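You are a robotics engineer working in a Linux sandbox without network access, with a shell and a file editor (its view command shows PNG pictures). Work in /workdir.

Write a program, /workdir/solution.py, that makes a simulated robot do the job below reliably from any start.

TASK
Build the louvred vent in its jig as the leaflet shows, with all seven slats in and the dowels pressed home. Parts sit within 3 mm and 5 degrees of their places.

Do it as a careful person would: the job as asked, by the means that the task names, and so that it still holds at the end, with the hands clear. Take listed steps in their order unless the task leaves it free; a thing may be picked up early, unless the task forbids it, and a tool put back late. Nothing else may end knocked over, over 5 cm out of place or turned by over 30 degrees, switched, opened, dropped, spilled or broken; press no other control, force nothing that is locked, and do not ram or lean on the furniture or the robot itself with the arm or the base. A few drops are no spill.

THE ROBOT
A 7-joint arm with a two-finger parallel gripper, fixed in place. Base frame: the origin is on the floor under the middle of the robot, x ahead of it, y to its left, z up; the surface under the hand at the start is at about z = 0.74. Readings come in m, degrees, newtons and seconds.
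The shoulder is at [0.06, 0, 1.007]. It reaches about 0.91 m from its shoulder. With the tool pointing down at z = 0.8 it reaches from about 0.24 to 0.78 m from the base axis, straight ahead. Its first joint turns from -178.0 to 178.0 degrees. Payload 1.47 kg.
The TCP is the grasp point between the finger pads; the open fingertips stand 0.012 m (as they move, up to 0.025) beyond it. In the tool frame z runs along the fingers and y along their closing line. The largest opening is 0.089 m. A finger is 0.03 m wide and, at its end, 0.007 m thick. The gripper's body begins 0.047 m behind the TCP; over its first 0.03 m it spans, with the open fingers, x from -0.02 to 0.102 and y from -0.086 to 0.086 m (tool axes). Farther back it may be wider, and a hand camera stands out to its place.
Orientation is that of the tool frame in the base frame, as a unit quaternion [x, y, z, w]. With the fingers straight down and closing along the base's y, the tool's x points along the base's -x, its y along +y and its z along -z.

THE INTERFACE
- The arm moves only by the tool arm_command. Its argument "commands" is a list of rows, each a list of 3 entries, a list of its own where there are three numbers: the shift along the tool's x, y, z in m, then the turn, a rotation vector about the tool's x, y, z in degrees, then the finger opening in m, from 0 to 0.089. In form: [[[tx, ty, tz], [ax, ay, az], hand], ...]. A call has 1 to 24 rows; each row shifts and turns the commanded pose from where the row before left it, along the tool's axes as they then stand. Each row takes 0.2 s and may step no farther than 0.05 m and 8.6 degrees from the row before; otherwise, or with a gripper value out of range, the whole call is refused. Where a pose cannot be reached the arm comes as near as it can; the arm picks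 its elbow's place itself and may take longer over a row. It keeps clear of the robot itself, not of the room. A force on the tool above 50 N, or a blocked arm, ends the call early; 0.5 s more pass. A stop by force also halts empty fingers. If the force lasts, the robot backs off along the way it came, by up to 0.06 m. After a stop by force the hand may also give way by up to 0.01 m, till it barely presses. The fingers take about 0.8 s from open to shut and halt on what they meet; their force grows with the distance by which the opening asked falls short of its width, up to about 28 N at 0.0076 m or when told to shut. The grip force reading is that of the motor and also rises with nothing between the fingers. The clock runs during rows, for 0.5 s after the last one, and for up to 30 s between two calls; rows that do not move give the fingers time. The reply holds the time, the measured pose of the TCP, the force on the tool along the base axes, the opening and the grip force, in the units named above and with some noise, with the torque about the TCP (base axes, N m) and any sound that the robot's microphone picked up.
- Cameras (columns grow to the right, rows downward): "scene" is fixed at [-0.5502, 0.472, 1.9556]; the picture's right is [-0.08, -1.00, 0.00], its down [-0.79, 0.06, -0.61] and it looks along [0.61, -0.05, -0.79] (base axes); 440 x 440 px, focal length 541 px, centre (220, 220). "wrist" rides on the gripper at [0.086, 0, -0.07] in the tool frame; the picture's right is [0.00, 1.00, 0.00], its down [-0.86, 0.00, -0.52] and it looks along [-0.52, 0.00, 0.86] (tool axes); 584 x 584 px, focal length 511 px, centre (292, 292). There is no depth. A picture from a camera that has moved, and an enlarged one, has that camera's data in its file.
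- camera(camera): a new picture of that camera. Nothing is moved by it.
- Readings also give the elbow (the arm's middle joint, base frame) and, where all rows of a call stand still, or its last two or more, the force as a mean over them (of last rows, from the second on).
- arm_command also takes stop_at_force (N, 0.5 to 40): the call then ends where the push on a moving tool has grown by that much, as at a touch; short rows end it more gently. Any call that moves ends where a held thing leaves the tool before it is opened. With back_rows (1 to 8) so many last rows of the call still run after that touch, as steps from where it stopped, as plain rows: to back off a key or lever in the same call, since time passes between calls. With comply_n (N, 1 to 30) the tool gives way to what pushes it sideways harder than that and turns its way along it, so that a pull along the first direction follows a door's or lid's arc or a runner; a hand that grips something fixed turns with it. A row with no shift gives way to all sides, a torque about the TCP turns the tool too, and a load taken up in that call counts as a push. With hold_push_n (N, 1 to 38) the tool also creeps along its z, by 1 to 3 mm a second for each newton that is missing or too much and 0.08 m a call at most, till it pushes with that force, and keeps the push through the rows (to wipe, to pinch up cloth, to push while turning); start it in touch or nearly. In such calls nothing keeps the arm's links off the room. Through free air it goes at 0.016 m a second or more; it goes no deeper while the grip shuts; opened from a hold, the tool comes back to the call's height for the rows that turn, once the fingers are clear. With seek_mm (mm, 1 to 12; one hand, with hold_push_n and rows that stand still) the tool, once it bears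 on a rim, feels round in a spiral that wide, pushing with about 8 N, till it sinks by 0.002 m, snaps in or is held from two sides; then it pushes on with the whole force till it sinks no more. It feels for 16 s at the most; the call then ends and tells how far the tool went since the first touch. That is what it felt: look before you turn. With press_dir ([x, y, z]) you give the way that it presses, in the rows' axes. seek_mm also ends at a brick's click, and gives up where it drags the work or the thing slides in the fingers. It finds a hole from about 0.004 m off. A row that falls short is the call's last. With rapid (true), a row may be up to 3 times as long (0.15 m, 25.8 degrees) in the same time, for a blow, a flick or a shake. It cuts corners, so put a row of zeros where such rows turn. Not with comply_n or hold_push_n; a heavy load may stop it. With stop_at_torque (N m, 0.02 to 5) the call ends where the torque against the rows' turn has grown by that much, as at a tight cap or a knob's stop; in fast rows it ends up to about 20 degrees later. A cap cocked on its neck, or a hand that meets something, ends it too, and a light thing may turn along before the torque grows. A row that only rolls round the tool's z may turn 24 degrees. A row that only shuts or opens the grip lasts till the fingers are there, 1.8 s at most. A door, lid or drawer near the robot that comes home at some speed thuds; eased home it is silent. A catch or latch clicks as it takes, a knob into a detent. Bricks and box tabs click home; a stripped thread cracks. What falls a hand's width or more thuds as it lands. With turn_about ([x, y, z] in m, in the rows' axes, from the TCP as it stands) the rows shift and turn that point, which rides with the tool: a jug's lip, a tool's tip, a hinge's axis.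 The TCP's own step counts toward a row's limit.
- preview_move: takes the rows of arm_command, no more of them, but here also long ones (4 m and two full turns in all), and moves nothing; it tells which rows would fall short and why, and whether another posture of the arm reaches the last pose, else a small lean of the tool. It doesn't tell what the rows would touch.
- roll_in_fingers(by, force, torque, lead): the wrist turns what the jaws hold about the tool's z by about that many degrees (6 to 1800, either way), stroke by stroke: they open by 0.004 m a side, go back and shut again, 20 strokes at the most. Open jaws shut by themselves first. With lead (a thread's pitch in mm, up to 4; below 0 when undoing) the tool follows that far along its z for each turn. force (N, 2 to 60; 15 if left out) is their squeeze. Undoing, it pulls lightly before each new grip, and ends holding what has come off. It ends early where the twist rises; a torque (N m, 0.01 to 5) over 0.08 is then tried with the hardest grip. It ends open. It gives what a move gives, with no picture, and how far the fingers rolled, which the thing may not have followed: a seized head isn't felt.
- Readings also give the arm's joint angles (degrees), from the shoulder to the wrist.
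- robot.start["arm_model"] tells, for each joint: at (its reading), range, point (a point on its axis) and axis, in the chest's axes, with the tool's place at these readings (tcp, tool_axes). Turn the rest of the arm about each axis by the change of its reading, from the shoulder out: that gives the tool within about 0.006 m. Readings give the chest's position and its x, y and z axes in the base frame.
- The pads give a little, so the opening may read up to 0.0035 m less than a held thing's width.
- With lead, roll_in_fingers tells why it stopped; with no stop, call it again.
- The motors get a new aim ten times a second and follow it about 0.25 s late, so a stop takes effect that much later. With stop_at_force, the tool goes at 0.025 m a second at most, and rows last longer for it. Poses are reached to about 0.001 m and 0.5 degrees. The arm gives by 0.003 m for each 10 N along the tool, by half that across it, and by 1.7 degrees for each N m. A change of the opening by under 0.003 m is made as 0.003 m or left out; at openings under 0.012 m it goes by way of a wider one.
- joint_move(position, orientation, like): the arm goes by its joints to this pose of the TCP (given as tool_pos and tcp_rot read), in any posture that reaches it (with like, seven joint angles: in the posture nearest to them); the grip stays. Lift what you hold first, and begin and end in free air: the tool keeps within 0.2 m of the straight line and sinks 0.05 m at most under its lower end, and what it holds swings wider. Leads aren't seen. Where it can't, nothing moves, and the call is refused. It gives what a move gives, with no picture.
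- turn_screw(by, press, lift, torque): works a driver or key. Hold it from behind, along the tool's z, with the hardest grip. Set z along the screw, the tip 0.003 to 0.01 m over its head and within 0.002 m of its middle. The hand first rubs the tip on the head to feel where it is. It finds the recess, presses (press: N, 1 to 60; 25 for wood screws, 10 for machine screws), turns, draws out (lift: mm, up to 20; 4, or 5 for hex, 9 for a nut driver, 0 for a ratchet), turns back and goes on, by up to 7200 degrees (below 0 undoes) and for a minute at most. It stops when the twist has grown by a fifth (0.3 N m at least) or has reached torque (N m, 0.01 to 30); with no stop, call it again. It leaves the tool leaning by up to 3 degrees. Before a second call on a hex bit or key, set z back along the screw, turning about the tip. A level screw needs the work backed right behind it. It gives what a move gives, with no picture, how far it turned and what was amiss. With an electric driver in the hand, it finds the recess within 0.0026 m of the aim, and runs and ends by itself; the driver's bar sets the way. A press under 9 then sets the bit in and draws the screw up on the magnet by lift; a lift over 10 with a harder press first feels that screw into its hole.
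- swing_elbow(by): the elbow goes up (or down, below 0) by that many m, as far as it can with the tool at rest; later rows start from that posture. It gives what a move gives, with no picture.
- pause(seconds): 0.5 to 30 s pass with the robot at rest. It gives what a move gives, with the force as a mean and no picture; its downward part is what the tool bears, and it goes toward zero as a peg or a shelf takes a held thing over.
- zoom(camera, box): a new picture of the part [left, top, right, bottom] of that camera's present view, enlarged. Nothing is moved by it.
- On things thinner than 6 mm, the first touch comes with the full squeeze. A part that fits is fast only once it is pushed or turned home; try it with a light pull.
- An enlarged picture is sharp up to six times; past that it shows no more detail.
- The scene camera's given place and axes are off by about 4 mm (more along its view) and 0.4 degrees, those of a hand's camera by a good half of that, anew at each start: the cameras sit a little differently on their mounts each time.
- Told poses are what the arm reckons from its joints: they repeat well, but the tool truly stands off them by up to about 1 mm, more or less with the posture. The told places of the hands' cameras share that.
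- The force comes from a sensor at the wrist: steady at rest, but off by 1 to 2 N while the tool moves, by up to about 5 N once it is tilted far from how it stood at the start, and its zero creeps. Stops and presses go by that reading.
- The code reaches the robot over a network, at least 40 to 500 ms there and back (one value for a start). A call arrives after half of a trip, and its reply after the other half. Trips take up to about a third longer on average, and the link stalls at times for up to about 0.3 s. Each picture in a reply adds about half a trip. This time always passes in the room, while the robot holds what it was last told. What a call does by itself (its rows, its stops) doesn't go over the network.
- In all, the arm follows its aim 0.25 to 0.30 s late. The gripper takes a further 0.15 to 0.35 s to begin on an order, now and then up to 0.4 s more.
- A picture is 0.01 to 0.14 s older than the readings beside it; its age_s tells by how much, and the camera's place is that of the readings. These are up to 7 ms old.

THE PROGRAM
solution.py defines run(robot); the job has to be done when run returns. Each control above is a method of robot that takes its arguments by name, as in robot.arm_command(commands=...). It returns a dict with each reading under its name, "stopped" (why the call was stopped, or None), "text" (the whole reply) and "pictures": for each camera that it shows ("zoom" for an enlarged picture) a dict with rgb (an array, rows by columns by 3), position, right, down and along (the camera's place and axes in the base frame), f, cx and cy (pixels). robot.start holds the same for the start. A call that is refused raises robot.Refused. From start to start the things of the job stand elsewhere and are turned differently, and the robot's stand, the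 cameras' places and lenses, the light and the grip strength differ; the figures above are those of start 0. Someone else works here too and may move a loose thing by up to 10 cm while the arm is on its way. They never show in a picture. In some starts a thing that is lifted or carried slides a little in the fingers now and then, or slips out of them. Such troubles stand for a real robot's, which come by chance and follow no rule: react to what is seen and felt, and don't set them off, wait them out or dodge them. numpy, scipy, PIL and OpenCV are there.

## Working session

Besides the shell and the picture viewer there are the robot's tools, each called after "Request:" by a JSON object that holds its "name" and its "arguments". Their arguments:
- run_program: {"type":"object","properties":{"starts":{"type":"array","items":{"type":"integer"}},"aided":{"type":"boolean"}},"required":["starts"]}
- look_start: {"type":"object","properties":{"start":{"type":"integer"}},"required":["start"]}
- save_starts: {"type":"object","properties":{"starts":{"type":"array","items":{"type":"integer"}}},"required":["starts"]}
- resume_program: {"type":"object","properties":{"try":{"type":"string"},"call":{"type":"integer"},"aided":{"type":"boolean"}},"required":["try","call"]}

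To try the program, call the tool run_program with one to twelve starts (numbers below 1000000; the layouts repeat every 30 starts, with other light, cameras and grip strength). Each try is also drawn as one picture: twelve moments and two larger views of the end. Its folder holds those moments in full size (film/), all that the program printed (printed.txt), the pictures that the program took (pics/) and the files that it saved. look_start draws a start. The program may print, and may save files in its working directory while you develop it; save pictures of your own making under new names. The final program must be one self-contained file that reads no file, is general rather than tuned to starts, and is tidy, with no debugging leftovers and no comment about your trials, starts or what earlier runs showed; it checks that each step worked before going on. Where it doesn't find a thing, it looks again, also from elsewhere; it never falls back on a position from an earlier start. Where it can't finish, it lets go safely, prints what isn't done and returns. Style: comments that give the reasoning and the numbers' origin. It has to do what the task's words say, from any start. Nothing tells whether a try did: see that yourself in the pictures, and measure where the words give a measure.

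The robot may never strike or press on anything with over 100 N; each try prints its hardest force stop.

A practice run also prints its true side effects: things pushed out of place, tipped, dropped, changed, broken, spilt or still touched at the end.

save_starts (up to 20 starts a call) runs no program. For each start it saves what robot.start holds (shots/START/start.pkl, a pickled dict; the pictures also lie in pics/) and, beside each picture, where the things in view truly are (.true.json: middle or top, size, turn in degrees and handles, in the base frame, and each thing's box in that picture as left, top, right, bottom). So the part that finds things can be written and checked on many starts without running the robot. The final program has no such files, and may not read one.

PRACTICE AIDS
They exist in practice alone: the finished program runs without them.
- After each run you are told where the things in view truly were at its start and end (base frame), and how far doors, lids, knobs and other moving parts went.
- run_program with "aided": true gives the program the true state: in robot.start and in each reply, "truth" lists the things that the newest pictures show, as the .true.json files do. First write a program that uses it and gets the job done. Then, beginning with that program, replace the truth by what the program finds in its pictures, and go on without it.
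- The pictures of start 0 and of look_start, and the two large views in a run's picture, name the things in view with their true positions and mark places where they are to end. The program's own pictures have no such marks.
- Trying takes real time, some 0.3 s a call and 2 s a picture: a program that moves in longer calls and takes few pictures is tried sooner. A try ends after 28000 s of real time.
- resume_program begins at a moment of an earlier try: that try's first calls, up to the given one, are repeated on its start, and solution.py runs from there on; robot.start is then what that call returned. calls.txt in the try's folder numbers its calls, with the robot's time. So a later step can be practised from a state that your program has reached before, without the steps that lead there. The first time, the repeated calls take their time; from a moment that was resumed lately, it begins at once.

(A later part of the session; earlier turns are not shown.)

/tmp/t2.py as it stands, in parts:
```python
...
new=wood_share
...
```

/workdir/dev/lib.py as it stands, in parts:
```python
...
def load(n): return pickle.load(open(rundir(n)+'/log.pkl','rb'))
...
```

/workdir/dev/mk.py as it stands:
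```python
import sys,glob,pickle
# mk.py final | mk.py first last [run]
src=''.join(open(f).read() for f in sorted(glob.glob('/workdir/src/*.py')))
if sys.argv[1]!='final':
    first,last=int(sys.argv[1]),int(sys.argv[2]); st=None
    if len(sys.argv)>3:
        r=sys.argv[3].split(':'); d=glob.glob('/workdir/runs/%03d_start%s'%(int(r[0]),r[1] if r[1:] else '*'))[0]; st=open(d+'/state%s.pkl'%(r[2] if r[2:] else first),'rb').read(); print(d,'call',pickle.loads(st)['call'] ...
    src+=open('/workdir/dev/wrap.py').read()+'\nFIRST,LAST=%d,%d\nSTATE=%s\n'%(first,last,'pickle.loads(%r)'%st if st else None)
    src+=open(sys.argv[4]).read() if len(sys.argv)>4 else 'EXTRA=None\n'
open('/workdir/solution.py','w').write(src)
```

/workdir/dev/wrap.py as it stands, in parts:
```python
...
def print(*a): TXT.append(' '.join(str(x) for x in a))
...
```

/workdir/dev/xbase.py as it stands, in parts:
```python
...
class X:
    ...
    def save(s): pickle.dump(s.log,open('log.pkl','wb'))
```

```bash
cd /workdir && cat src/f_plan.py
```

```text
# ---------------------------------------------------------------------------- planning

SPARE = 0.010        # the fingers come in this much wider than a part
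LET_GO = 0.006       # and open by this much to let go of it
ROOM = 0.0015        # the least gap between the hand and anything else


class Room:
    """What the hand has to keep clear of: things and walls as boxes, and the bench under them."""

    def __init__(self, things, walls, level):
        self.boxes, self.walls, self.level = things + walls, walls, level
        self.points = box_outline(things, 0.006)

    def gap(self, T, hand):
        corners = apply(inv(T), self.points)
        corners = corners[((corners > hand.points.min(0) - 0.02) & (corners < hand.points.max(0) + 0.02)).all(1)]
        return min(gap(apply(T, hand.points), self.boxes), gap(corners, hand.boxes) if len(corners) else 1)

    def clear(self, T, hand):
        """The gap for work at T. The bench's height is known best, and a wall has to leave room to open and turn."""
        if hand.lowest(T) < self.level or gap(apply(T, BODY_POINTS), self.walls) < 0.04:
            return -1
        return self.gap(T, hand)


@functools.cache
def close_edges(kind, roll):
    """A kind's edges for close pictures from the side that this roll turns up, in that side's frame."""
    return moved(turn('x', -roll), balanced(kind.outline, 4)) if roll else kind.close


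class Grip:
    """A way to hold a thing, with the pads' lowest corner `depth` under its top.

    The hand is turned by `yaw` against the thing; at 0 the fingers close along its y and the camera is
    on its +x side. The pads lie `offset` from its middle toward the camera's side. `lean` tips the fingers
    that way, which lifts the camera. With a `roll` about its length, another of its faces counts as its top.
    `cost` ranks the grips of one kind.
    """

    def __init__(self, kind, cost, offset, lean, depth, yaw, roll):
        self.cost, self.lean, self.face, self.edges = cost, lean, turn('x', roll), close_edges(kind, roll)
        self.way = self.face[:3, 2]
        self.half = half = np.abs(kind.half @ self.face[:3, :3])
        self.width = 2 * half[0 if yaw % 180 else 1]
        self.loose = max(self.width + LET_GO, 0.0125)   # narrower openings go by way of a wider one
        a = np.radians(lean)
        tips = shift(offset + PAD * np.cos(a) * np.clip(lean / 45, -1, 1), 0, half[2] - depth + PAD * abs(np.sin(a)))
        self.tool = self.face @ turn('z', yaw) @ tips @ DOWN @ turn('y', lean) @ shift(z=-tip(self.width))
        self.pivot = apply(turn('z', yaw), (offset, 0, half[2] - depth / 2))   # in the face's frame


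def grips(kind, choices, yaws=(0, 180), rolls=(0,)):
    """choices are (cost, offset, lean, depth) in mm and degrees; those that bring the palm too near are left out."""
    every = [Grip(kind, cost, offset * MM, lean, depth * MM, yaw, roll)
             for cost, offset, lean, depth in choices for yaw in yaws for roll in rolls]
    return [grip for grip in every if gap(apply(grip.tool, BODY_POINTS), [(np.eye(4), kind.half)]) > 0]


def carrying(kind, offsets, depths, rolls=(0,)):
    """Grips that only have to carry a thing; the best is upright, deep and over the middle."""
    return grips(kind, [(abs(offset) / max(offsets) + abs(lean) / 30 + i / 2, offset, lean, depth)
                        for offset in sorted({*offsets, *(-offset for offset in offsets)})
                        for i, depth in enumerate(depths) for lean in (0, 15, -15, 30, -30, 45, 60)], rolls=rolls)


# A dowel close by the jig, or far off and lying crosswise, can only be taken by its ends.
CARRYING_GRIPS = {
    **{kind: carrying(kind, (0, 30, 60, 90), (28, 18)) for kind in JAMBS.values()},
    RAIL: carrying(RAIL, (0, 20, 40, 58), (28, 14)),
    SLAT: carrying(SLAT, (0, 25, 50), (18,)),
    DOWEL: carrying(DOWEL, (0, 9), (9.2, 8.2)) + grips(DOWEL, [(1.2, offset, 0, 9.2) for offset in (20, -20)]) + grips(
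        DOWEL, [(0.8, 0, 0, 9.2), (1.1, 11, 0, 9.2), (1.1, -11, 0, 9.2), (1.4, 2, 20, 9.2), (1.4, -2, -20, 9.2),
                (1.8, 0, 33, 9.2), (2.3, 0, 45, 9.2), (2.8, 2, 60, 9.2), (3, 0, 0, 8.2)], yaws=(90, 270)),
    STRIP: carrying(STRIP, (0, 40, 80), (11.5,)),
}

# For parts that have fallen over. The shallower grips stay above the jig's plate or a strip close by.
FALLEN_GRIPS = {
    **{kind: carrying(kind, (0, 30, 70), (20, 8.5), (90, 270)) + carrying(kind, (0, 30, 70), (28, 18), (180,))
       for kind in JAMBS.values()},
    RAIL: carrying(RAIL, (0, 25, 55), (15, 8), (90, 270)),
    SLAT: (carrying(SLAT, (0, 25, 50, 70), (11, 6.2, 5.3), (90, 270))
           + carrying(SLAT, (0, 25, 50, 70), (12, 7), (0, 180))),
    DOWEL: [],
    STRIP: carrying(STRIP, (0, 40, 80), (28, 18), (90, 270)),
}

# A strip too far off for any grip is raked in: the open fingers lean over it and come down behind it.
RAKES = grips(STRIP, [(lean / 30, 41, lean, 10.5) for lean in (25, 35, 45, 55)], yaws=(90, 270))

# Grips for building in. The camera sees about 80 mm ahead of the pads, so rails, slats and strips
# are held such that an end or a hole is in view. A lying dowel is taken by one end with the hand
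# leaning 60 degrees, which leaves it leaning 30 degrees the other way once the dowel stands up.
FITTING_GRIPS = {
    **{kind: CARRYING_GRIPS[kind] for kind in JAMBS.values()},
    RAIL: grips(RAIL, [(cost + i / 2, offset, lean, depth) for i, depth in enumerate((28, 20)) for cost, offset, lean
                       in ((0, 0, 15), (0.4, 15, 0), (0.6, 0, 30), (1.2, 35, -12), (1.5, -10, 45))]),
    SLAT: grips(SLAT, [(lean / 50 + abs(aside) / 20, max(0, 12 - lean) + aside, lean, 13 + lean / 10)
                       for lean in (0, 15, 23, 30, 35, 40, 50, 60) for aside in (0, 15, -15)[:2 + (lean > 20)]]),
    DOWEL: grips(DOWEL, [(abs(lean - 60) / 10, -7, lean, 9.2) for lean in (60, 55, 63)]),
    STRIP: grips(STRIP, [(abs(offset) / 50 + lean / 50, offset, lean, 11.5) for offset, lean in
                         ((40, 0), (65, 0), (90, 0), (22, 15), (45, 15), (8, 30), (35, 30))]),
}


# Ways into the guides, in mm: a shift toward the end on the camera's side, a shift across, and how far that end and
# the other are past the guides' rim. A jamb or a slat has 1 mm of play or less, so one end goes in first with room
# to spare and then guides the other. A slat meets its groove's lower wall 7.7 mm before the sharp lip of the upper
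# one, so it passes the first on the far side and then leans on it to pass the lip.
JAMB_ENTRY = [(-3, 0, -4, -12), (-3, 0, 5, -3), (1, 0, 5, -3), (1, 0, 5, 5), (0, 0, 7, 7)]
SLAT_ENTRY = [(-4, -1, -4, -10), (-4, -1, 4, -2), (0.8, -1, 4, -2), (0.8, -1, 4, 4), (0, 1, 4, 4), (0, 1, 11.5, 11.5)]
PLAIN_ENTRY = [(0, 0, -4, -4), (0, 0, 7, 7)]
# After a miss the part is aimed anew: higher, as it may have slid down in the fingers, and then off to each side by
# a little more than its play (mm along, across, up).
AIMS = [(0, 0, 0), (0, 0, 2), (1.5, 0, 0), (-1.5, 0, 0), (0, 1.4, 1), (0, -1.4, 0), (3, 0, 0), (-3, 0, 0)]
# A dowel's chamfer finds its hole from 1.9 mm off (mm toward the camera, and aside).
DOWEL_AIMS = [(0, 0), (-2.4, 0), (2.4, 0), (0, 2.2), (0, -2.2), (-4.6, 0), (4.6, 0)]
SLOT_AIMS = [0, 2.2, -2.2, 4.4, -4.4, 6.6, -6.6]   # and so does a slat's with a slot of its block


class Seat:
    """Where a part belongs. It goes in along the frame's -z and first meets its guides `travel` before home.

    `lies` are its possible poses in that frame. The hand takes it in at least to `least` before
    home, and at most to `most`, with a push of no more than `push`. From `tight` before home on it may sit fast.
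    """

    def __init__(self, name, kind, frame, lies, travel, entry=PLAIN_ENTRY, least=0.0, most=0.0, push=14, tight=0.0):
        self.name, self.kind, self.frame, self.lies = name, kind, frame, lies
        self.travel, self.entry, self.least, self.most, self.push, self.tight = travel, entry, least, most, push, tight

    def stations(self, ahead, up):
        """The entry, begun `up` mm higher, as moves in the seat's frame.

        ahead is 1 if the camera is on the frame's +x side, else -1.
        """
        half, entry = self.kind.half, np.array(self.entry, float)
        entry[:-1, 2:] -= up
        return [shift(ahead * along, across, self.travel - (lead + trail) / 2 - half[2])
                @ turn('y', np.degrees(ahead * (lead - trail) / (2 * half[0]))) @ shift(z=half[2])
                for along, across, lead, trail in entry * MM]

    def foot(self, T):
        """The level, along the way in, of the foremost corner of a part at T."""
        return apply(inv(self.frame) @ T, CORNERS * self.kind.half)[:, 2].min()

    def backed(self, T, by):
        return shift(*self.frame[:3, 2] * by) @ T

    def error(self, T):
        """How far a part at T is from home: along the way in, across it, and in degrees."""
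        offset = apply(inv(self.frame), T[:3, 3])
        if self.kind is DOWEL:
            angle = np.degrees(np.arccos(min(1, abs(T[:3, 0] @ self.frame[:3, 2]))))
        else:
            angle = min(apart(self.frame @ self.lies[0] @ twin, T)[1] for twin in self.kind.twins)
        return offset[2], np.linalg.norm(offset[:2]), angle

    def guides(self, T):
        """Whether a part at T is in so far that it can be left to itself or pressed home."""
        along, across, angle = self.error(T)
        return along < self.least + 0.003 and across < 0.004 and angle < (12 if self.kind is DOWEL else 2.5)


class Planner:
    def __init__(self, kinematics):
        self.kinematics = kinematics

    def posture(self, T, room):
        """Joint angles for T with the forearm clear of the room, or None."""
        q = self.kinematics.solve(T)
        if q is None or gap(self.kinematics.link_points(q), room.boxes) < 0.05:
            return None
        return q

    def stand(self, T, way, room, hand):
        """The cost of having the hand at T, which it leaves along `way`, and the posture there."""
        q = self.posture(T, room)
        if q is None or self.kinematics.solve_from(raised(T, 0.03), q) is None:
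            return np.inf, None
        least = min(room.clear(shift(*by * way) @ T, hand) for by in (0, 0.01, 0.025))
        if least < ROOM:
            return np.inf, None
        return self.kinematics.strain(q) + max(0, 0.006 - least) / 0.004, q

    def lookout(self, T, way, room):
        """A pose 65 mm from T along `way` for the open hand, a little aside where reach or room ask for it; or None."""
        inward = self.kinematics.bearing(T[:3, 3]) + 180
        for by, aside in [(0, 0), *itertools.product((0.02, 0.04), (0, 45, -45, 90, -90, 180))]:
            over = shift(*by * turn('z', inward + aside)[:3, 0] + 0.065 * way) @ T
            if self.posture(over, room) is not None and room.gap(over, bare_hand(OPEN)) > 0.012:
                return over
        return None

    def release(self, seat, T, room, grip, least=ROOM):
        """How far before home the hand has to let go, T being its pose with the part at home."""
        for short in np.arange(seat.most, seat.least + 1e-6, 1.5 * MM):
            if room.clear(seat.backed(T, short), bare_hand(grip.loose)) >= least:
                return short
        return None

    def takes(self, thing, choices, room):
        """(cost, grip, posture) for each grip that the hand can take on the thing, by the grips' rank."""
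        for grip in sorted(choices, key=lambda grip: grip.cost):
            T, way = thing.pose @ grip.tool, thing.pose[:3, :3] @ grip.way
            if T[2, 2] < -0.3:   # fingers that point farther up would take the wrist down to the bench
                cost, q = self.stand(T, way, room, bare_hand(grip.width + SPARE + 2 * thing.play))
                if q is not None and self.lookout(T, way, room) is not None:
                    yield grip.cost + cost, grip, q

    def transfer(self, takes, seat, room):
        """The best (cost, grip, lie) to bring a thing to the seat, or None."""
        best, best_cost = None, np.inf
        for take_cost, grip, start in takes:
            if grip.cost >= best_cost:
                break
            for lie in seat.lies:
                T = seat.frame @ lie @ grip.tool
                q = self.posture(seat.backed(T, seat.least), room) if take_cost < best_cost and T[2, 2] < -0.3 else None
                if q is None:
                    continue
                cost = take_cost + self.kinematics.strain(q) + abs(q[6] - start[6]) / 400
                over = raised(seat.backed(T, seat.travel), 0.04)
                if cost >= best_cost or self.kinematics.solve_from(over, q) is None:
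                    continue
                short = self.release(seat, T, room, grip)
                if short is not None and cost + (short - seat.most) / 0.006 < best_cost:
                    best_cost = cost + (short - seat.most) / 0.006
                    best = best_cost, grip, lie
        return best

    def shifted(self, T, q, by, bend=15):
        """T shifted by that vector, or by as much of it as the joints allow, and the posture there."""
        for part in (1, 0.75, 0.5, 0.25)[:4 * by.any()]:
            solved = self.kinematics.solve_from(shift(*part * by) @ T, q, bend)
            if solved is not None:
                return shift(*part * by) @ T, solved
        return T, q

    def leg(self, start, goal, room, hand, height):
        """From over start to over goal in an even sweep of the joints, at the lowest clear level `height` or more up.

        start and goal are (pose, posture). Returns the poses on the way, or None.
        """
        kinematics = self.kinematics
        ends = [(kinematics.bearing(T[:3, 3]), kinematics.radius(T[:3, 3])) for T, _ in (start, goal)]
        for level in room.level + height + np.array([0, 0.015, 0.03, 0.05, 0.08, 0.12, 0.17, 0.22, 0.27]):
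            def lifted(T, q):
                return self.shifted(T, q, UP * max(0, level - hand.lowest(T)))

            (A, qa), (B, qb) = lifted(*start), lifted(*goal)
            count = int(max(np.abs(qb - qa).max() / 6.5, apart(A, B)[0] / 0.035, apart(A, B)[1] / 7.5)) + 1
            sweep = []
            for q, (bearing, radius) in zip(np.linspace(qa, qb, count + 1)[1:-1], np.linspace(*ends, count + 1)[1:]):
                T = kinematics.forward(q)[0]
                if hand.loaded:   # a turning wrist would swing the load out over the bench's edge, so keep it on an arc
                    on_arc = apply(flat(*kinematics.shoulder[:2], T[2, 3], bearing), (radius, 0, 0))
                    T, q = self.shifted(T, q, on_arc - T[:3, 3])
                T, q = lifted(T, q)
                if (room.gap(T, hand) < 0.012 or hand.lowest(T) < room.level + 0.03
                        or gap(kinematics.link_points(q), room.boxes) < 0.045):
                    break
                sweep.append(T)
            else:
                if count == 1 or min(room.gap(T, hand) for T in (A, B)) > 0.008:
                    # The arm lags its aim and would cut the corners without a still row at each.
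                    return [A, A, *sweep, B, B]
        return None

    def swing(self, start, goal, room, hand):
        """Postures that lead from start to goal at one pose; or just start, if that is near enough or there is no way.

        Between two postures the hand strays from its pose, by some centimetres for a wide swing of the elbow.
        So the steps are short enough for it to keep half of its room and, near the work, its height.
        """
        kinematics = self.kinematics
        T = kinematics.forward(start)[0]
        least, lowest = room.gap(T, hand) / 2, min(hand.lowest(T) - 0.003, room.level + 0.15)

        def clear(a, b):
            for q in np.linspace(a, b, int(np.abs(b - a).max() / 4) + 3):
                strayed = kinematics.forward(q)[0]
                if (room.gap(strayed, hand) < least or hand.lowest(strayed) < lowest
                        or gap(kinematics.link_points(q), room.boxes) < 0.045):
                    return False
            return True

        for count in (1, 2, 4, 8) * int(np.abs(goal - start).max() > 12):
            steps = [kinematics.solve_from(T, q, bend=0) for q in np.linspace(start, goal, count + 1)[1:]]
            if all(q is not None for q in steps) and all(clear(a, b) for a, b in zip([start] + steps, steps)):
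                return steps
        return [start]

    def drawn_in(self, T):
        """The hand at T's bearing and at an easy reach, fingers down, as (pose, posture)."""
        shoulder = self.kinematics.shoulder
        T = flat(*shoulder[:2], max(T[2, 3], shoulder[2] - 0.1), self.kinematics.bearing(T[:3, 3])) @ shift(0.4) @ DOWN
        return T, self.kinematics.solve(T)

    def route(self, start, goal, room, hand, height):
        """Poses from start to goal, both (pose, posture), or None. To pass the leaflet the hand may be drawn in."""
        for vias in ([], [start], [goal], [start, goal]):
            stops = [start] + [self.drawn_in(T) for T, _ in vias] + [goal]
            if all(q is not None for _, q in stops):
                legs = [self.leg(a, b, room, hand, height) for a, b in zip(stops, stops[1:])]
                if all(legs):
                    return sum(legs, []) + [goal[0]]
        return None
```

```bash
cd /workdir && python - <<'E'
from PIL import Image, ImageDraw
import glob
d='/workdir/runs/052_start169/pics/'
sel=[432,434,453,465,509,511,525,527,529,531,533,536,538,540,542,549]
W=Image.new('RGB',(4*440,4*440))
for i,n in enumerate(sel):
    im=Image.open(d+'%03d_wrist.png'%n).resize((440,440)); ImageDraw.Draw(im).text((5,5),str(n),fill=(255,255,0)); W.paste(im,(440*(i%4),440*(i//4)))
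W.save('/workdir/pics/v.png')
E
sed -n 395,470p runs/052_start169/calls.txt | tr '\n' ';'
```

```text
395 829.0 s arm_command;396 830.0 s joint_move;397 831.2 s arm_command;398 835.8 s arm_command;399 837.5 s arm_command;400 839.1 s arm_command;401 843.8 s arm_command;402 844.8 s joint_move;403 845.0 s camera;404 847.5 s arm_command;405 851.0 s arm_command;406 852.9 s arm_command;407 854.0 s arm_command;408 854.9 s arm_command;409 856.9 s arm_command;410 858.6 s arm_command;411 864.3 s arm_command;412 868.0 s arm_command;413 869.0 s joint_move;414 869.2 s camera;415 871.1 s arm_command;416 872.4 s arm_command;417 873.7 s arm_command;418 875.1 s arm_command;419 876.4 s arm_command;420 877.7 s arm_command;421 879.0 s arm_command;422 880.5 s arm_command;423 881.8 s arm_command;424 883.1 s arm_command;425 884.5 s arm_command;426 885.8 s arm_command;427 887.1 s arm_command;428 888.4 s arm_command;429 889.7 s arm_command;430 891.1 s arm_command;431 892.4 s arm_command;432 894.5 s arm_command;433 896.1 s arm_command;434 899.7 s arm_command;435 900.8 s joint_move;436 904.0 s arm_command;437 905.4 s arm_command;438 906.7 s arm_command;439 908.0 s arm_command;440 909.3 s arm_command;441 910.7 s arm_command;442 912.0 s arm_command;443 913.3 s arm_command;444 914.7 s arm_command;445 916.0 s arm_command;446 917.3 s arm_command;447 918.7 s arm_command;448 920.0 s arm_command;449 921.3 s arm_command;450 922.7 s arm_command;451 924.0 s arm_command;452 925.3 s arm_command;453 926.6 s arm_command;454 928.6 s arm_command;455 931.3 s arm_command;456 932.6 s joint_move;457 932.8 s camera;458 939.7 s arm_command;459 939.9 s camera;460 941.9 s arm_command;461 945.7 s arm_command;462 948.3 s arm_command;463 949.4 s arm_command;464 951.1 s arm_command;465 953.8 s arm_command;466 955.8 s arm_command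;467 957.5 s arm_command;468 959.2 s arm_command;469 961.7 s arm_command;470 967.3 s arm_command;
```

View /workdir/pics/v.png

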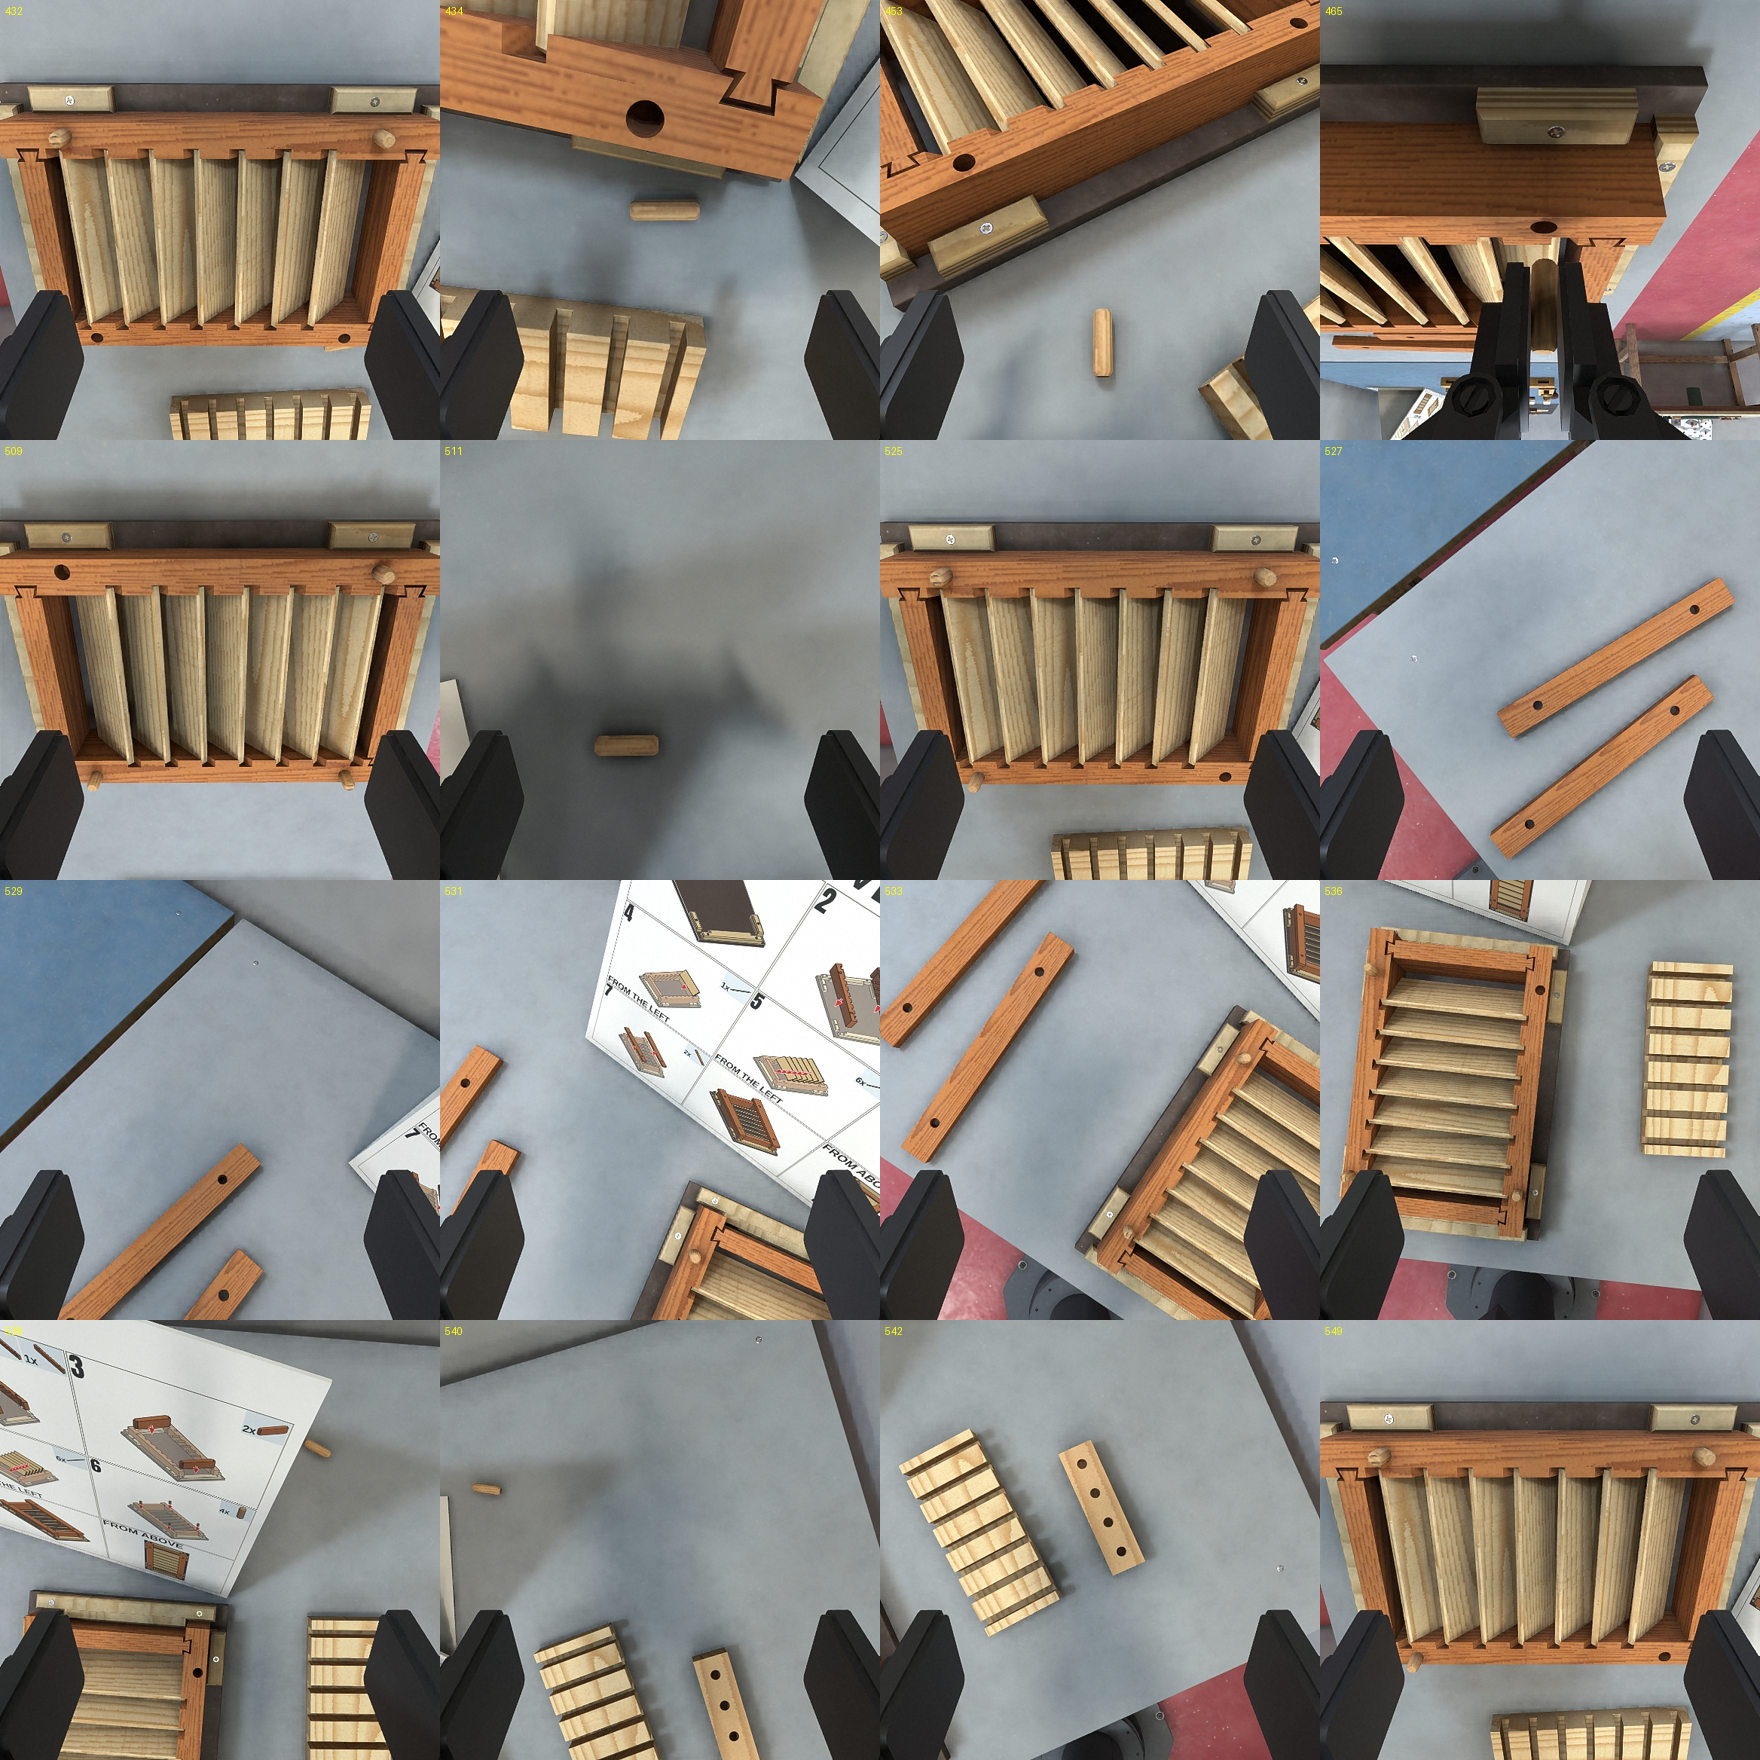

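```bash
cd /workdir && python - <<'E'
import json,numpy as np
d='/workdir/runs/052_start169/pics/'
def hit(n,u,v,z=0.745):
    c=json.load(open(d+'%03d_wrist.json'%n)); 
    u*=584/440; v*=584/440
    p=np.array(c['position']); r=np.array(c['along'])+np.array(c['right'])*(u-c['cx'])/c['f']+np.array(c['down'])*(v-c['cy'])/c['f']
    return (p+r*(z-p[2])/r[2]).round(4)
print(json.load(open(d+'511_wrist.json')))
print(hit(511,595-440,745-440),hit(511,658-440,745-440))
print(hit(540,473-440,1488-1320),hit(540,501-440,1490-1320))
print(hit(538,306,1442-1320),hit(538,329,1453-1320))
E
cat > solution.py <<'E'
def run(robot):
    print(robot.start['text'])
E
cat src/d_parts.py | head -150
```

```text
{'position': [0.7124, 0.5121, 0.9387], 'right': [0.31, -0.9507, 0.0017], 'down': [-0.9503, -0.3099, -0.03], 'along': [0.0292, 0.0077, -0.9995], 'f': 510.8, 'cx': 292.0, 'cy': 292.0, 'age_s': 0.042}
[0.6675 0.5313 0.745 ] [0.6773 0.5014 0.745 ]
[0.6989 0.5861 0.745 ] [0.7122 0.5566 0.745 ]
[0.6998 0.5866 0.745 ] [0.7117 0.5596 0.745 ]


# ---------------------------------------------------------------------------- the kit
# All sizes were measured in close pictures of the parts. A part's frame lies in its middle, with
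# x along its length, y across its thickness and z up as it is built in.

PLATE = 0.012                                  # the jig's plate above the bench
JAMB_Y = 0.082                                 # a jamb's middle; the jig leaves it 1 mm each way
SOCKET_X = 0.131                               # the dovetail sockets
MOUTHS = -0.114 + 0.031 * np.arange(7)         # where the grooves break through a jamb's top
HOLE_X, HOLE_Y, HOLE_DEPTH = 0.105, 0.0036, 0.017
SLOTS = 0.031 * np.arange(-3, 4)               # the slat block's slots
SLOT_FLOOR = 0.008                             # how high a slat stands in its slot
HALF_TURNS = [np.eye(4), turn('z', 180), turn('x', 180), turn('y', 180)]


def chamfered(half, by):
    return np.vstack([CORNERS * (np.array(half) - by * (1 - np.eye(3)[axis])) for axis in range(3)])


def mirrored(edges, axis):
    return edges * (1 - 2 * np.eye(3)[axis])


def all_corners(edges):
    edges = np.vstack([edges, mirrored(edges, 0)])
    return np.vstack([edges, mirrored(edges, 1)])


def jamb_top(side):
    """The top of the left jamb (side 1, its grooves face -y) or of its mirror image."""
    notches = [(x, 0.00545, 0.00545) for x in MOUTHS] + [(x, 0.0059, 0.0078) for x in (-SOCKET_X, SOCKET_X)]
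    outline = [(0.15, -0.012), (0.15, 0.012), (-0.15, 0.012), (-0.15, -0.012)]
    for x, mouth, back in sorted(notches):
        outline += [(x - mouth, -0.012), (x - back, -0.005), (x + back, -0.005), (x + mouth, -0.012)]
    edges = np.vstack([face_edges(outline, 0.023)] + [hole_edges(x, HOLE_Y, 0.023, 0.0052) for x in (-HOLE_X, HOLE_X)])
    return edges if side > 0 else mirrored(edges, 1)


def jamb_mouths(side):
    """The grooves' mouths in a jamb's top, which tell left from right and which way round it is."""
    top = jamb_top(side)
    return top[(np.abs(top[:, 0, 0]) < 0.121) & (np.abs(top[:, 0, 1] * side + 0.008) < 0.0035)]


def jamb_marks(side):
    """All that tells a jamb's faces apart: the mouths and holes in its top, and the grooves in its side."""
    groove = np.array([(-0.00545, 0.023), (0.00545, 0.023), (0.0414, -0.013), (0.036, -0.0184)])
    grooves = [face_edges(groove + (x, 0), 0.012) for x in MOUTHS]
    top = jamb_top(1)
    edges = np.vstack([top[(np.abs(top[:, 0, 0]) < 0.121) & (np.abs(top[:, 0, 1]) < 0.0115)],
                       moved(turn('x', 90), np.vstack(grooves)[::3])])
    return edges if side > 0 else mirrored(edges, 1)


def rail_top():
    """The tails and their shoulders are tapered by 1.5 mm, so the top face is that much smaller."""
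    end = np.array([(0.0681, -0.009), (0.0681, -0.0034), (0.0751, -0.0057), (0.0751, 0.0057), (0.0681, 0.0034),
                    (0.0681, 0.009)])
    return face_edges(np.vstack([end, -end]), 0.023, 0.002)


def strip_top():
    return np.vstack([face_edges(rectangle((-0.15, 0.15), (-0.017, 0.017)), 0.007)]
                     + [hole_edges(x, 0, 0.007, 0.0054) for x in (-HOLE_X, HOLE_X)])


def dowel_corners():
    angles = np.linspace(0, 2 * np.pi, 16, endpoint=False)
    return np.array([(end * x, radius * np.cos(a), radius * np.sin(a)) for a in angles for end in (-1, 1)
                     for x, radius in ((0.016, 0.0033), (0.0142, 0.005))])


class Kind:
    """A sort of thing. The corners span its body; top holds the edges of a top face that stands out from the sides."""

    def __init__(self, name, count, corners, red=False, top=None, twins=HALF_TURNS, spacing=0.003):
        self.name, self.count, self.half, self.red = name, count, corners.max(0), red
        self.twins = twins   # the turns after which it is the same again
        self.weight = 4000 * np.prod(2 * self.half)   # N; the wrist's sensor gives 1.3 N for a jamb
        self.tint = RED if red else PALE
        self.outline = hull_edges(corners, spacing)
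        self.edges = self.outline if top is None else np.vstack([top, self.outline[self.outline[:, 3, 2] < 0.99]])
        self.close = balanced(self.edges, 2)   # the edges for close pictures
        self.points = box_outline([(np.eye(4), self.half)], 0.006)


JAMB_HALF, SLAT_HALF = (0.15, 0.012, 0.023), (0.0765, 0.0035, 0.025)
JAMBS = {side: Kind(name, 1, CORNERS * JAMB_HALF, True, jamb_top(side), twins=[np.eye(4)])
         for side, name in ((1, 'left jamb'), (-1, 'right jamb'))}
JAMB_SIDES = {kind: side for side, kind in JAMBS.items()}
RAIL_HALVES = [(0.0681, 0.009, 0.023), (0.0696, 0.009, 0.019), (0.0751, 0.0057, 0.023), (0.0766, 0.0072, 0.019)]
RAIL = Kind('end rail', 2, np.vstack([CORNERS * half for half in RAIL_HALVES]), True, rail_top())
STRIP = Kind('cover strip', 2, CORNERS * (0.15, 0.017, 0.007), True, strip_top())
DOWEL = Kind('dowel', 4, dowel_corners(), spacing=0.001)
SLAT = Kind('slat', 7, chamfered(SLAT_HALF, 1.3 * MM), spacing=0.002)
SLAT.tint = LIT + PALE
SLAT_TOP = SLAT.edges[SLAT.edges[:, 0, 2] > 0.018]   # what shows of it between its neighbours
SLAT_UPRIGHT = np.abs(SLAT.edges[:, 1, 2]) > 0.9
SLAT.close = np.vstack([SLAT.edges[SLAT_UPRIGHT],
                        balanced(SLAT.edges[~SLAT_UPRIGHT & (crosswise(SLAT.edges) | (SLAT.edges[:, 0, 2] > 0))], 8)])
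# The crease between its lit top and its darker end grain shows even where it is not on the outline.
SLAT_CREASE = (SLAT.close[:, 3, 2] > 0.7) & (np.abs(SLAT.close[:, 4, 0]) > 0.99)
SLAT.close[SLAT_CREASE, 4] = -SLAT.close[SLAT_CREASE, 3]
SLAT_BLOCK = Kind('slat block', 1, CORNERS * (0.045, 0.108, 0.012))
DOWEL_BLOCK = Kind('dowel block', 1, CORNERS * (0.075, 0.02, 0.01))
PARTS = [*JAMBS.values(), STRIP, RAIL, SLAT, DOWEL]
KINDS = PARTS + [SLAT_BLOCK, DOWEL_BLOCK]

# The jig: side blocks, and end stops with a filler between the jambs. Its screw heads lie flush
# with the blocks and look the same from all sides, so they serve to measure the camera's mounting.
JIG_BOXES = ([box((-0.165, 0.165), (-0.110, 0.110), (-PLATE, 0))]
             + [box((a * 0.080, a * 0.140), (b * 0.095, b * 0.113), (0, 0.0135)) for a in (-1, 1) for b in (-1, 1)]
             + [box((a * 0.151, a * 0.167), (-0.099, 0.099), (0, 0.0135)) for a in (-1, 1)]
             + [box((a * 0.140, a * 0.151), (-0.069, 0.069), (0, 0.0135)) for a in (-1, 1)])
END_STOP = np.array([(0.140, -0.069), (0.151, -0.069), (0.151, -0.099), (0.167, -0.099), (0.167, 0.099),
                     (0.151, 0.099), (0.151, 0.069), (0.140, 0.069)])
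JIG_RIMS = np.vstack([face_edges(END_STOP, 0), face_edges(-END_STOP, 0),
                      all_corners(face_edges(rectangle((0.080, 0.140), (0.095, 0.113)), 0))])
JIG_RIM_Z = 0.012
JIG_SCREWS = all_corners(np.vstack([hole_edges(x, y, 0.0135, 0.0034) for x, y in ((0.159, 0.082), (0.110, 0.104))]))

JIG_WOOD = np.array([205, 180, 135])   # the end stops' colour, to which the pictures are balanced

# The jig is fixed to a bench in a corner of the room. In the jig's frame, as measured in pictures from above:
BENCH = ((-0.205, 0.485), (-0.62, 0.62))
WALLS = [box((0.49, 0.7), (-0.8, 1.2), (0, 0.9)), box((-0.8, 0.5), (-0.8, -0.63), (0, 0.9))]
AREA = ((-0.28, 0.48), (-0.62, 0.66))   # where to search; things may stick out over the free edges

# The leaflet is an A3 sheet on an easel; its frame lies in the middle of its foot, x to the back.
SHEET = turn('y', -60)
LEAFLET_EDGES = moved(SHEET, face_edges(rectangle((0, 0.3), (-0.21, 0.21)), 0))
LEAFLET_BOXES = (placed(SHEET, [box((0, 0.305), (-0.212, 0.212), (-0.01, 0.002))])
                 + [box((0.15, 0.2), (-0.212, 0.212), (-0.004, 0.265)),
                    box((0, 0.2), (-0.212, 0.212), (-0.004, 0.004))])
```

Request:
{"name": "resume_program", "arguments": {"try": "052_start169", "call": 463}}

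```text
start 169: the program ran to its end; ended at 949 s after 0 calls; force stops 0; side effects: none; picture: runs/053_start169/film.png
truly, at the start (base frame, m): jamb middle [0.187, 0.573, 0.763], turned -124.0 degrees; end rail middle [0.453, 0.109, 0.763], turned -141.0 degrees; cover strip middle [0.059, 0.673, 0.747], turned 44.0 degrees; jamb middle [0.125, 0.657, 0.763], turned 44.0 degrees; end rail middle [0.4, 0.236, 0.763], turned 43.0 degrees; cover strip middle [0.062, 0.799, 0.747], turned 38.0 degrees; slat middle [0.595, 0.393, 0.773], turned -41.0 degrees; slat middle [0.576, 0.369, 0.773], turned -41.0 degrees; slat middle [0.553, 0.348, 0.773], turned -41.0 degrees; slat middle [0.534, 0.324, 0.773], turned -41.0 degrees; slat middle [0.515, 0.299, 0.773], turned -41.0 degrees; slat middle [0.491, 0.278, 0.773], turned -41.0 degrees; slat middle [0.472, 0.254, 0.773], turned -41.0 degrees; dowel middle [0.327, 0.241, 0.745], turned 97.0 degrees; dowel middle [0.512, 0.115, 0.745], turned 75.0 degrees; dowel middle [0.673, 0.518, 0.745], turned 19.0 degrees
truly, at the end (base frame, m): jamb middle [0.253, 0.525, 0.775], turned -135.0 degrees; end rail middle [0.219, 0.374, 0.775], turned -135.0 degrees; cover strip middle [0.059, 0.673, 0.747], turned 44.0 degrees; jamb middle [0.369, 0.408, 0.775], turned -135.0 degrees; end rail middle [0.404, 0.559, 0.775], turned 45.0 degrees; cover strip middle [0.062, 0.799, 0.747], turned 38.0 degrees; slat middle [0.376, 0.533, 0.777], turned 135.0 degrees; slat middle [0.355, 0.51, 0.777], turned 135.0 degrees; slat middle [0.333, 0.488, 0.777], turned 135.0 degrees; slat middle [0.31, 0.467, 0.777], turned 135.0 degrees; slat middle [0.288, 0.445, 0.777], turned 135.0 degrees; slat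 middle [0.267, 0.422, 0.777], turned 135.0 degrees; slat middle [0.245, 0.4, 0.777], turned 135.0 degrees; dowel middle [0.176, 0.453, 0.797], turned 47.0 degrees; dowel middle [0.707, 0.575, 0.745], turned 20.0 degrees; slat block middle [0.533, 0.323, 0.752], turned -41.0 degrees
time_s: 949.4
tool_pos: [0.6683, 0.5158, 0.7679]
tcp_rot: [0.946, 0.157, 0.279, -0.046]
ft_force: [-0.3, -0.7, 1.7]
torque: [0.09, -0.07, 0.05]
width: 0.0421
grip_force: 0.1
joint angles: [43.7, 65.1, -3.4, 60.8, -23.5, 25.6, 43.1]
elbow: [0.2699, 0.1969, 1.0831]
joints allow a turn about the tool's z of: [160.0, -230.0]
chest position: [0.0003, 0.0, 1.0071]
chest axes: [[1.0, 0.0, 0.0], [0.0, 1.0, 0.0], [0.0, 0.0, 1.0]]
```

```bash
cd /workdir && python dev/mk.py final && ls shots | tr '\n' ' ' && cat dev/why.py | head -60 && cat dev/lib.py | head -60 && grep -n "class Thing" -A22 src/*.py && grep -n "def find_leaflet" -A25 src/e_find.py
```

```text
0 1 10 11 12 13 14 15 16 17 18 19 2 3 4 5 6 7 8 9 src=open('/workdir/dev/plantest.py').read(); exec(src[:src.index("if __name__")])
def built(b,n):
    for kind,place in STEPS[:n]:
        seat=b.seat(kind,place); th=min((t for t in b.loose if t.kind is kind),key=lambda t:b.kinematics.radius(t.pose[:3,3])); b.loose.remove(th); th.pose=seat.frame@seat.lies[0]; b.built[seat.name]=th
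def why(b,T,room,hand):
    K=b.kinematics; q=K.solve(T)
    if q is None: return 'ik'
    if gap(K.link_points(q),room.boxes)<.05: return 'link'
    if K.solve_from(raised(T,.03),q) is None: return 'up'
    g=min(room.clear(raised(T,by),hand) for by in(0,.01,.025))
    return '%.0f'%(g*1e3) if g>-.5 else 'bench'
def near(b,x,y): return min(b.loose,key=lambda t:np.linalg.norm(apply(inv(b.jig),t.pose[:3,3])[:2]-np.array([x,y])*MM))
if __name__=='__main__':
  for i,n,x,y in[(7,11,201,-440),(9,11,242,-321),(9,11,146,-132),(10,11,-184,-110),(8,10,200,-274)]:
    b=layout(i); built(b,n); th=near(b,x,y); room=b.room(th)
    print(i,P4(inv(b.jig)@th.pose),'rel',wrap(heading(th.pose[:3,0])-b.kinematics.bearing(th.pose[:3,3])).round(),'leaf',P4(inv(b.jig)@b.leaflet))
    print('  ',*['%d%s:%s'%(np.degrees(np.arccos(-g.tool[2,2]))+.5,'e'*int(abs(g.tool[0,1])>.5),why(b,th.pose@g.tool,room,bare_hand(g.width+SPARE))) for g in CARRYING_GRIPS[th.kind]])
  b=layout(4); built(b,11); seat=b.seat(DOWEL,(1,-1)); print(P4(b.jig),P4(inv(b.jig)@b.leaflet)); room=b.room(); g=FITTING_GRIPS[DOWEL][0]
  print([(why(b,seat.backed(seat.frame@l@g.tool,seat.least),room,bare_hand(g.loose))) for l in seat.lies])
import glob,pickle,sys,time,json
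for f in sorted(glob.glob('/workdir/src/*.py')): exec(compile(open(f).read(),f,'exec'))
np.set_printoptions(precision=3,suppress=True,linewidth=200)
sys.path.insert(0,'/workdir/dev')
from meas import hcat,vcat,show,grid
def rundir(n): return glob.glob('/workdir/runs/%03d_start%s'%(int(str(n).split(':')[0]),(str(n).split(':')+['*'])[1]))[0]
def load(n): return pickle.load(open(rundir(n)+'/log.pkl','rb'))
def P6(T): return np.r_[T[:3,3]*1e3,np.degrees(rotvec(T))].round(2)
def P4(T): return np.r_[T[:3,3]*1e3,heading(T[:3,0])].round(2)
def overlay(pic,items,k=1,crop=None):
    im=u8(pic.rgb)
    im=cv2.resize(im,None,fx=k,fy=k,interpolation=cv2.INTER_CUBIC)
    for e,T in items:
        p=pic.profiles(moved(T,e),np.linspace(-.001,.001,5),WOOD,())[0]
        for u,v in (pic.pixels(p)+.5)*k-.5:
            if 0<=u<im.shape[1]-1 and 0<=v<im.shape[0]-1: cv2.circle(im,(int(round(u)),int(round(v))),0 if k<2 else 1,(0,255,255),-1)
    if crop: im=im[crop[1]*k:crop[3]*k,crop[0]*k:crop[2]*k]
    return np.ascontiguousarray(im)
def ortho(pic,F,ru,rv,res):
    a,b=np.meshgrid(np.arange(ru[0],ru[1],res),np.arange(rv[0],rv[1],res))
    uv=pic.pixels(apply(F,np.dstack([a,b,0*a]))).astype(np.float32)
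    return cv2.remap(u8(pic.rgb),uv[...,0],uv[...,1],cv2.INTER_LINEAR)
def u8(a): return np.where(np.isfinite(a),a,np.float32([0,0,70])).astype(np.uint8)
src/e_find.py:5:class Thing:
src/e_find.py-6-    def __init__(self, kind, T, stray=False):
src/e_find.py-7-        self.kind, self.pose = kind, T
src/e_find.py-8-        self.stray = stray   # it has fallen and may lie any way up
src/e_find.py-9-        self.short = 0.0     # how far it stays before home, once it is built in
src/e_find.py-10-
src/e_find.py-11-    @property
src/e_find.py-12-    def boxes(self):
src/e_find.py-13-        return [(self.pose, self.kind.half)]
src/e_find.py-14-
src/e_find.py-15-    @property
src/e_find.py-16-    def play(self):
src/e_find.py-17-        """How far it may be off sideways when the fingers come in: a slat on end leans by 6 degrees in its slot."""
src/e_find.py-18-        return 0.013 if self.kind is SLAT and abs(self.pose[2, 0]) > 0.99 else 0
src/e_find.py-19-
src/e_find.py-20-    def overlaps(self, boxes):
src/e_find.py-21-        core = self.kind.points * (1 - 2 * MM / self.kind.half)
src/e_find.py-22-        axis = np.outer(np.linspace(-0.9, 0.9, 40), self.kind.half * [1, 0, 0])
src/e_find.py-23-        return gap(apply(self.pose, np.vstack([core, axis])), boxes) < -0.5 * MM
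src/e_find.py-24-
src/e_find.py-25-
src/e_find.py-26-def boxes_of(things):
src/e_find.py-27-    return [B for thing in things for B in thing.boxes]
60:def find_leaflet(pictures, bench, area):
61-    """Its foot shows as a long bright edge just above the bench; so does the bench's front, which is left out."""
62-    foot = face_edges(rectangle((0, 0.1), (-0.21, 0.21)), 0)
63-    plan = Plan(pictures, bench @ shift(z=0.004), (0, area[0][1]), area[1], 0.003, BRIGHT)
64-    fits = [fit(LEAFLET_EDGES, T, pictures, [0.004, 0.012, 0.001, 0, 0.5, 1], BRIGHT)
65-            for _, T in plan.search(foot[foot[:, 0, 0] < 0.01], np.arange(-60, 61, 1.0), 8)]
66-    T, share, _ = max(fits, key=lambda result: result[1])
67-    return T if share > 0.55 else None
68-
69-
70-def right_way_round(kind, T, pictures, screens=()):
71-    """Whether a part that stands at T is as T says. Of a jamb's mouths 0.27 or more show then, else 0.04 at most."""
72-    if kind not in JAMB_SIDES:
73-        return True
74-    return fit(jamb_mouths(JAMB_SIDES[kind]), T, pictures, np.zeros(6), RED, screens)[1] > 0.13
75-
76-
77-def jamb_like(T, pictures, spread):
78-    """Which jamb this is, its pose and the share of its edges that show."""
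79-    guesses = [(kind, *fit(kind.edges, T @ turn('z', flip), pictures, spread, kind.tint)[:2])
80-               for kind, flip in itertools.product(JAMB_SIDES, (0, 180))]
81-    return max((guess for guess in guesses if right_way_round(*guess[:2], pictures)), key=lambda guess: guess[2],
82-               default=(JAMBS[1], T, 0.0))
83-
84-
85-def candidates(kind, pictures, bench, area, height):
```

Request:
{"name": "save_starts", "arguments": {"starts": [169]}}

```text
shots/169: start.pkl, pics/000_scene.true.json, pics/000_wrist.true.json
```

```bash
cd /workdir && cat dev/plantest.py | head -40; cat shots/169/pics/000_scene.true.json | python -c "
import json,sys
for t in json.load(sys.stdin) if 1 else []: print(str(t)[:200])" | grep -i "leaf\|jig\|dowel"; sed -n 1,12p dev/x8.py
```

```text
exec(open('/workdir/dev/lib.py').read())
JG=pickle.load(open('/workdir/dev/jigs.pkl','rb'))
class R: pass
LEAF={}
try: LEAF=pickle.load(open('/workdir/dev/leaf.pkl','rb'))
except Exception: pass
def layout(i):
    r=R(); r.start=pickle.load(open(f'/workdir/shots/{i}/start.pkl','rb')); b=Builder(r)
    import os
    if os.path.exists(f'/workdir/dev/lay{i}.pkl'):
        d=pickle.load(open(f'/workdir/dev/lay{i}.pkl','rb')); K={k.name:k for k in KINDS}
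        b.jig,b.leaflet,b.loose=d['jig'],d['leaflet'],[Thing(K[n],T) for n,T in d['loose']]; b.level=b.jig[2,3]-PLATE
        for t in b.loose: t.pose[2,3]=b.level+t.kind.half[2]+SLOT_FLOOR*(t.kind is SLAT)
        return b
    x,y,a=JG[i]; b.jig=flat(x,y,.752,a); b.leaflet=LEAF.get(i,b.jig@shift(.225,0.05,-.008))
    T=json.load(open(glob.glob(f'/workdir/shots/{i}/pics/*scene*.true.json')[0]))['things']; js=[1,-1]
    for t in T:
        P=flat(*t['centre'],t['yaw']); n=t['name']
        if n=='jamb': b.loose.append(Thing(JAMBS[js.pop()],P))
        if n=='end rail': b.loose.append(Thing(RAIL,P@turn('z',90)))
        if n=='cover strip': b.loose.append(Thing(STRIP,P))
        if n=='slat': b.loose.append(Thing(SLAT,P))
        if n=='dowel': b.loose.append(Thing(DOWEL,P@turn('z',90)))
    sl=[t for t in b.loose if t.kind is SLAT]; P=sl[0].pose.copy(); P[:2,3]=np.mean([t.pose[:2,3] for t in sl],0); P[2,3]=.752
    b.loose+= [Thing(SLAT_BLOCK,P),Thing(DOWEL_BLOCK,b.jig@shift(.025,-.395,-.002))]
    return b
if __name__=='__main__':
  for i in eval(sys.argv[1]):
    b=layout(i); out=['']; t0=time.time()
    def route(A,B,room,hand):
        try: b.planner.route((A,b.kinematics.solve(A,False)),(B,b.kinematics.solve(B,False)),room,hand,.07)
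        except Exception as e: out[0]+='!ROUTE'+type(e).__name__[:3]; pickle.dump((A,B,room.boxes,room.walls,room.level,hand.boxes,hand.points),open('/tmp/route%d.pkl'%i,'wb'))
    def pick(th,g):
        b._g=g; b._th=th; b.travel=lambda T:route(view(b.jig[:3,3],heading(b.jig[:3,0])+90,-25,.33),T,b.room(),Hand(OPEN)); b.hover(th.pose@g.tool)
    def set_down(spot,lie):
        g,thing=b._g,b._th; A=raised(thing.pose@g.tool,.022); thing.pose=spot.frame@lie
        route(A,raised(thing.pose@g.tool,.024),b.room(thing),Hand(g.width,[(inv(g.tool),thing.kind.half)]))
        out[0]+=' [st %d%s]'%(np.degrees(np.arccos(-g.tool[2,2]))+.5,'e'*int(abs(g.tool[0,1])>.5))
    def rake(th):
        class Stop(Exception): pass
SKIP=range(17)
def EXTRA(b):
    r=b.robot.r; arm=b.arm; arm.aim=arm.measured
    builtins.print(arm.joints,P4(arm.aim),{k:v for k,v in r.start.items() if k not in('pictures','arm_model','text')})
    for a in (-10,10,30,60,-100,-200):
        builtins.print(a,r.preview_move(commands=[[[0,0,0],[0,0,a],0.0888]])['text'][:400])
    for d in ((0.02,0,0),(-0.02,0,0),(0,0.02,0),(0,-0.02,0),(0,0,-0.03)):
        builtins.print(d,r.preview_move(commands=[[list(d),[0,0,0],0.0888]])['text'][:300])
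    r.camera(camera='scene')
```

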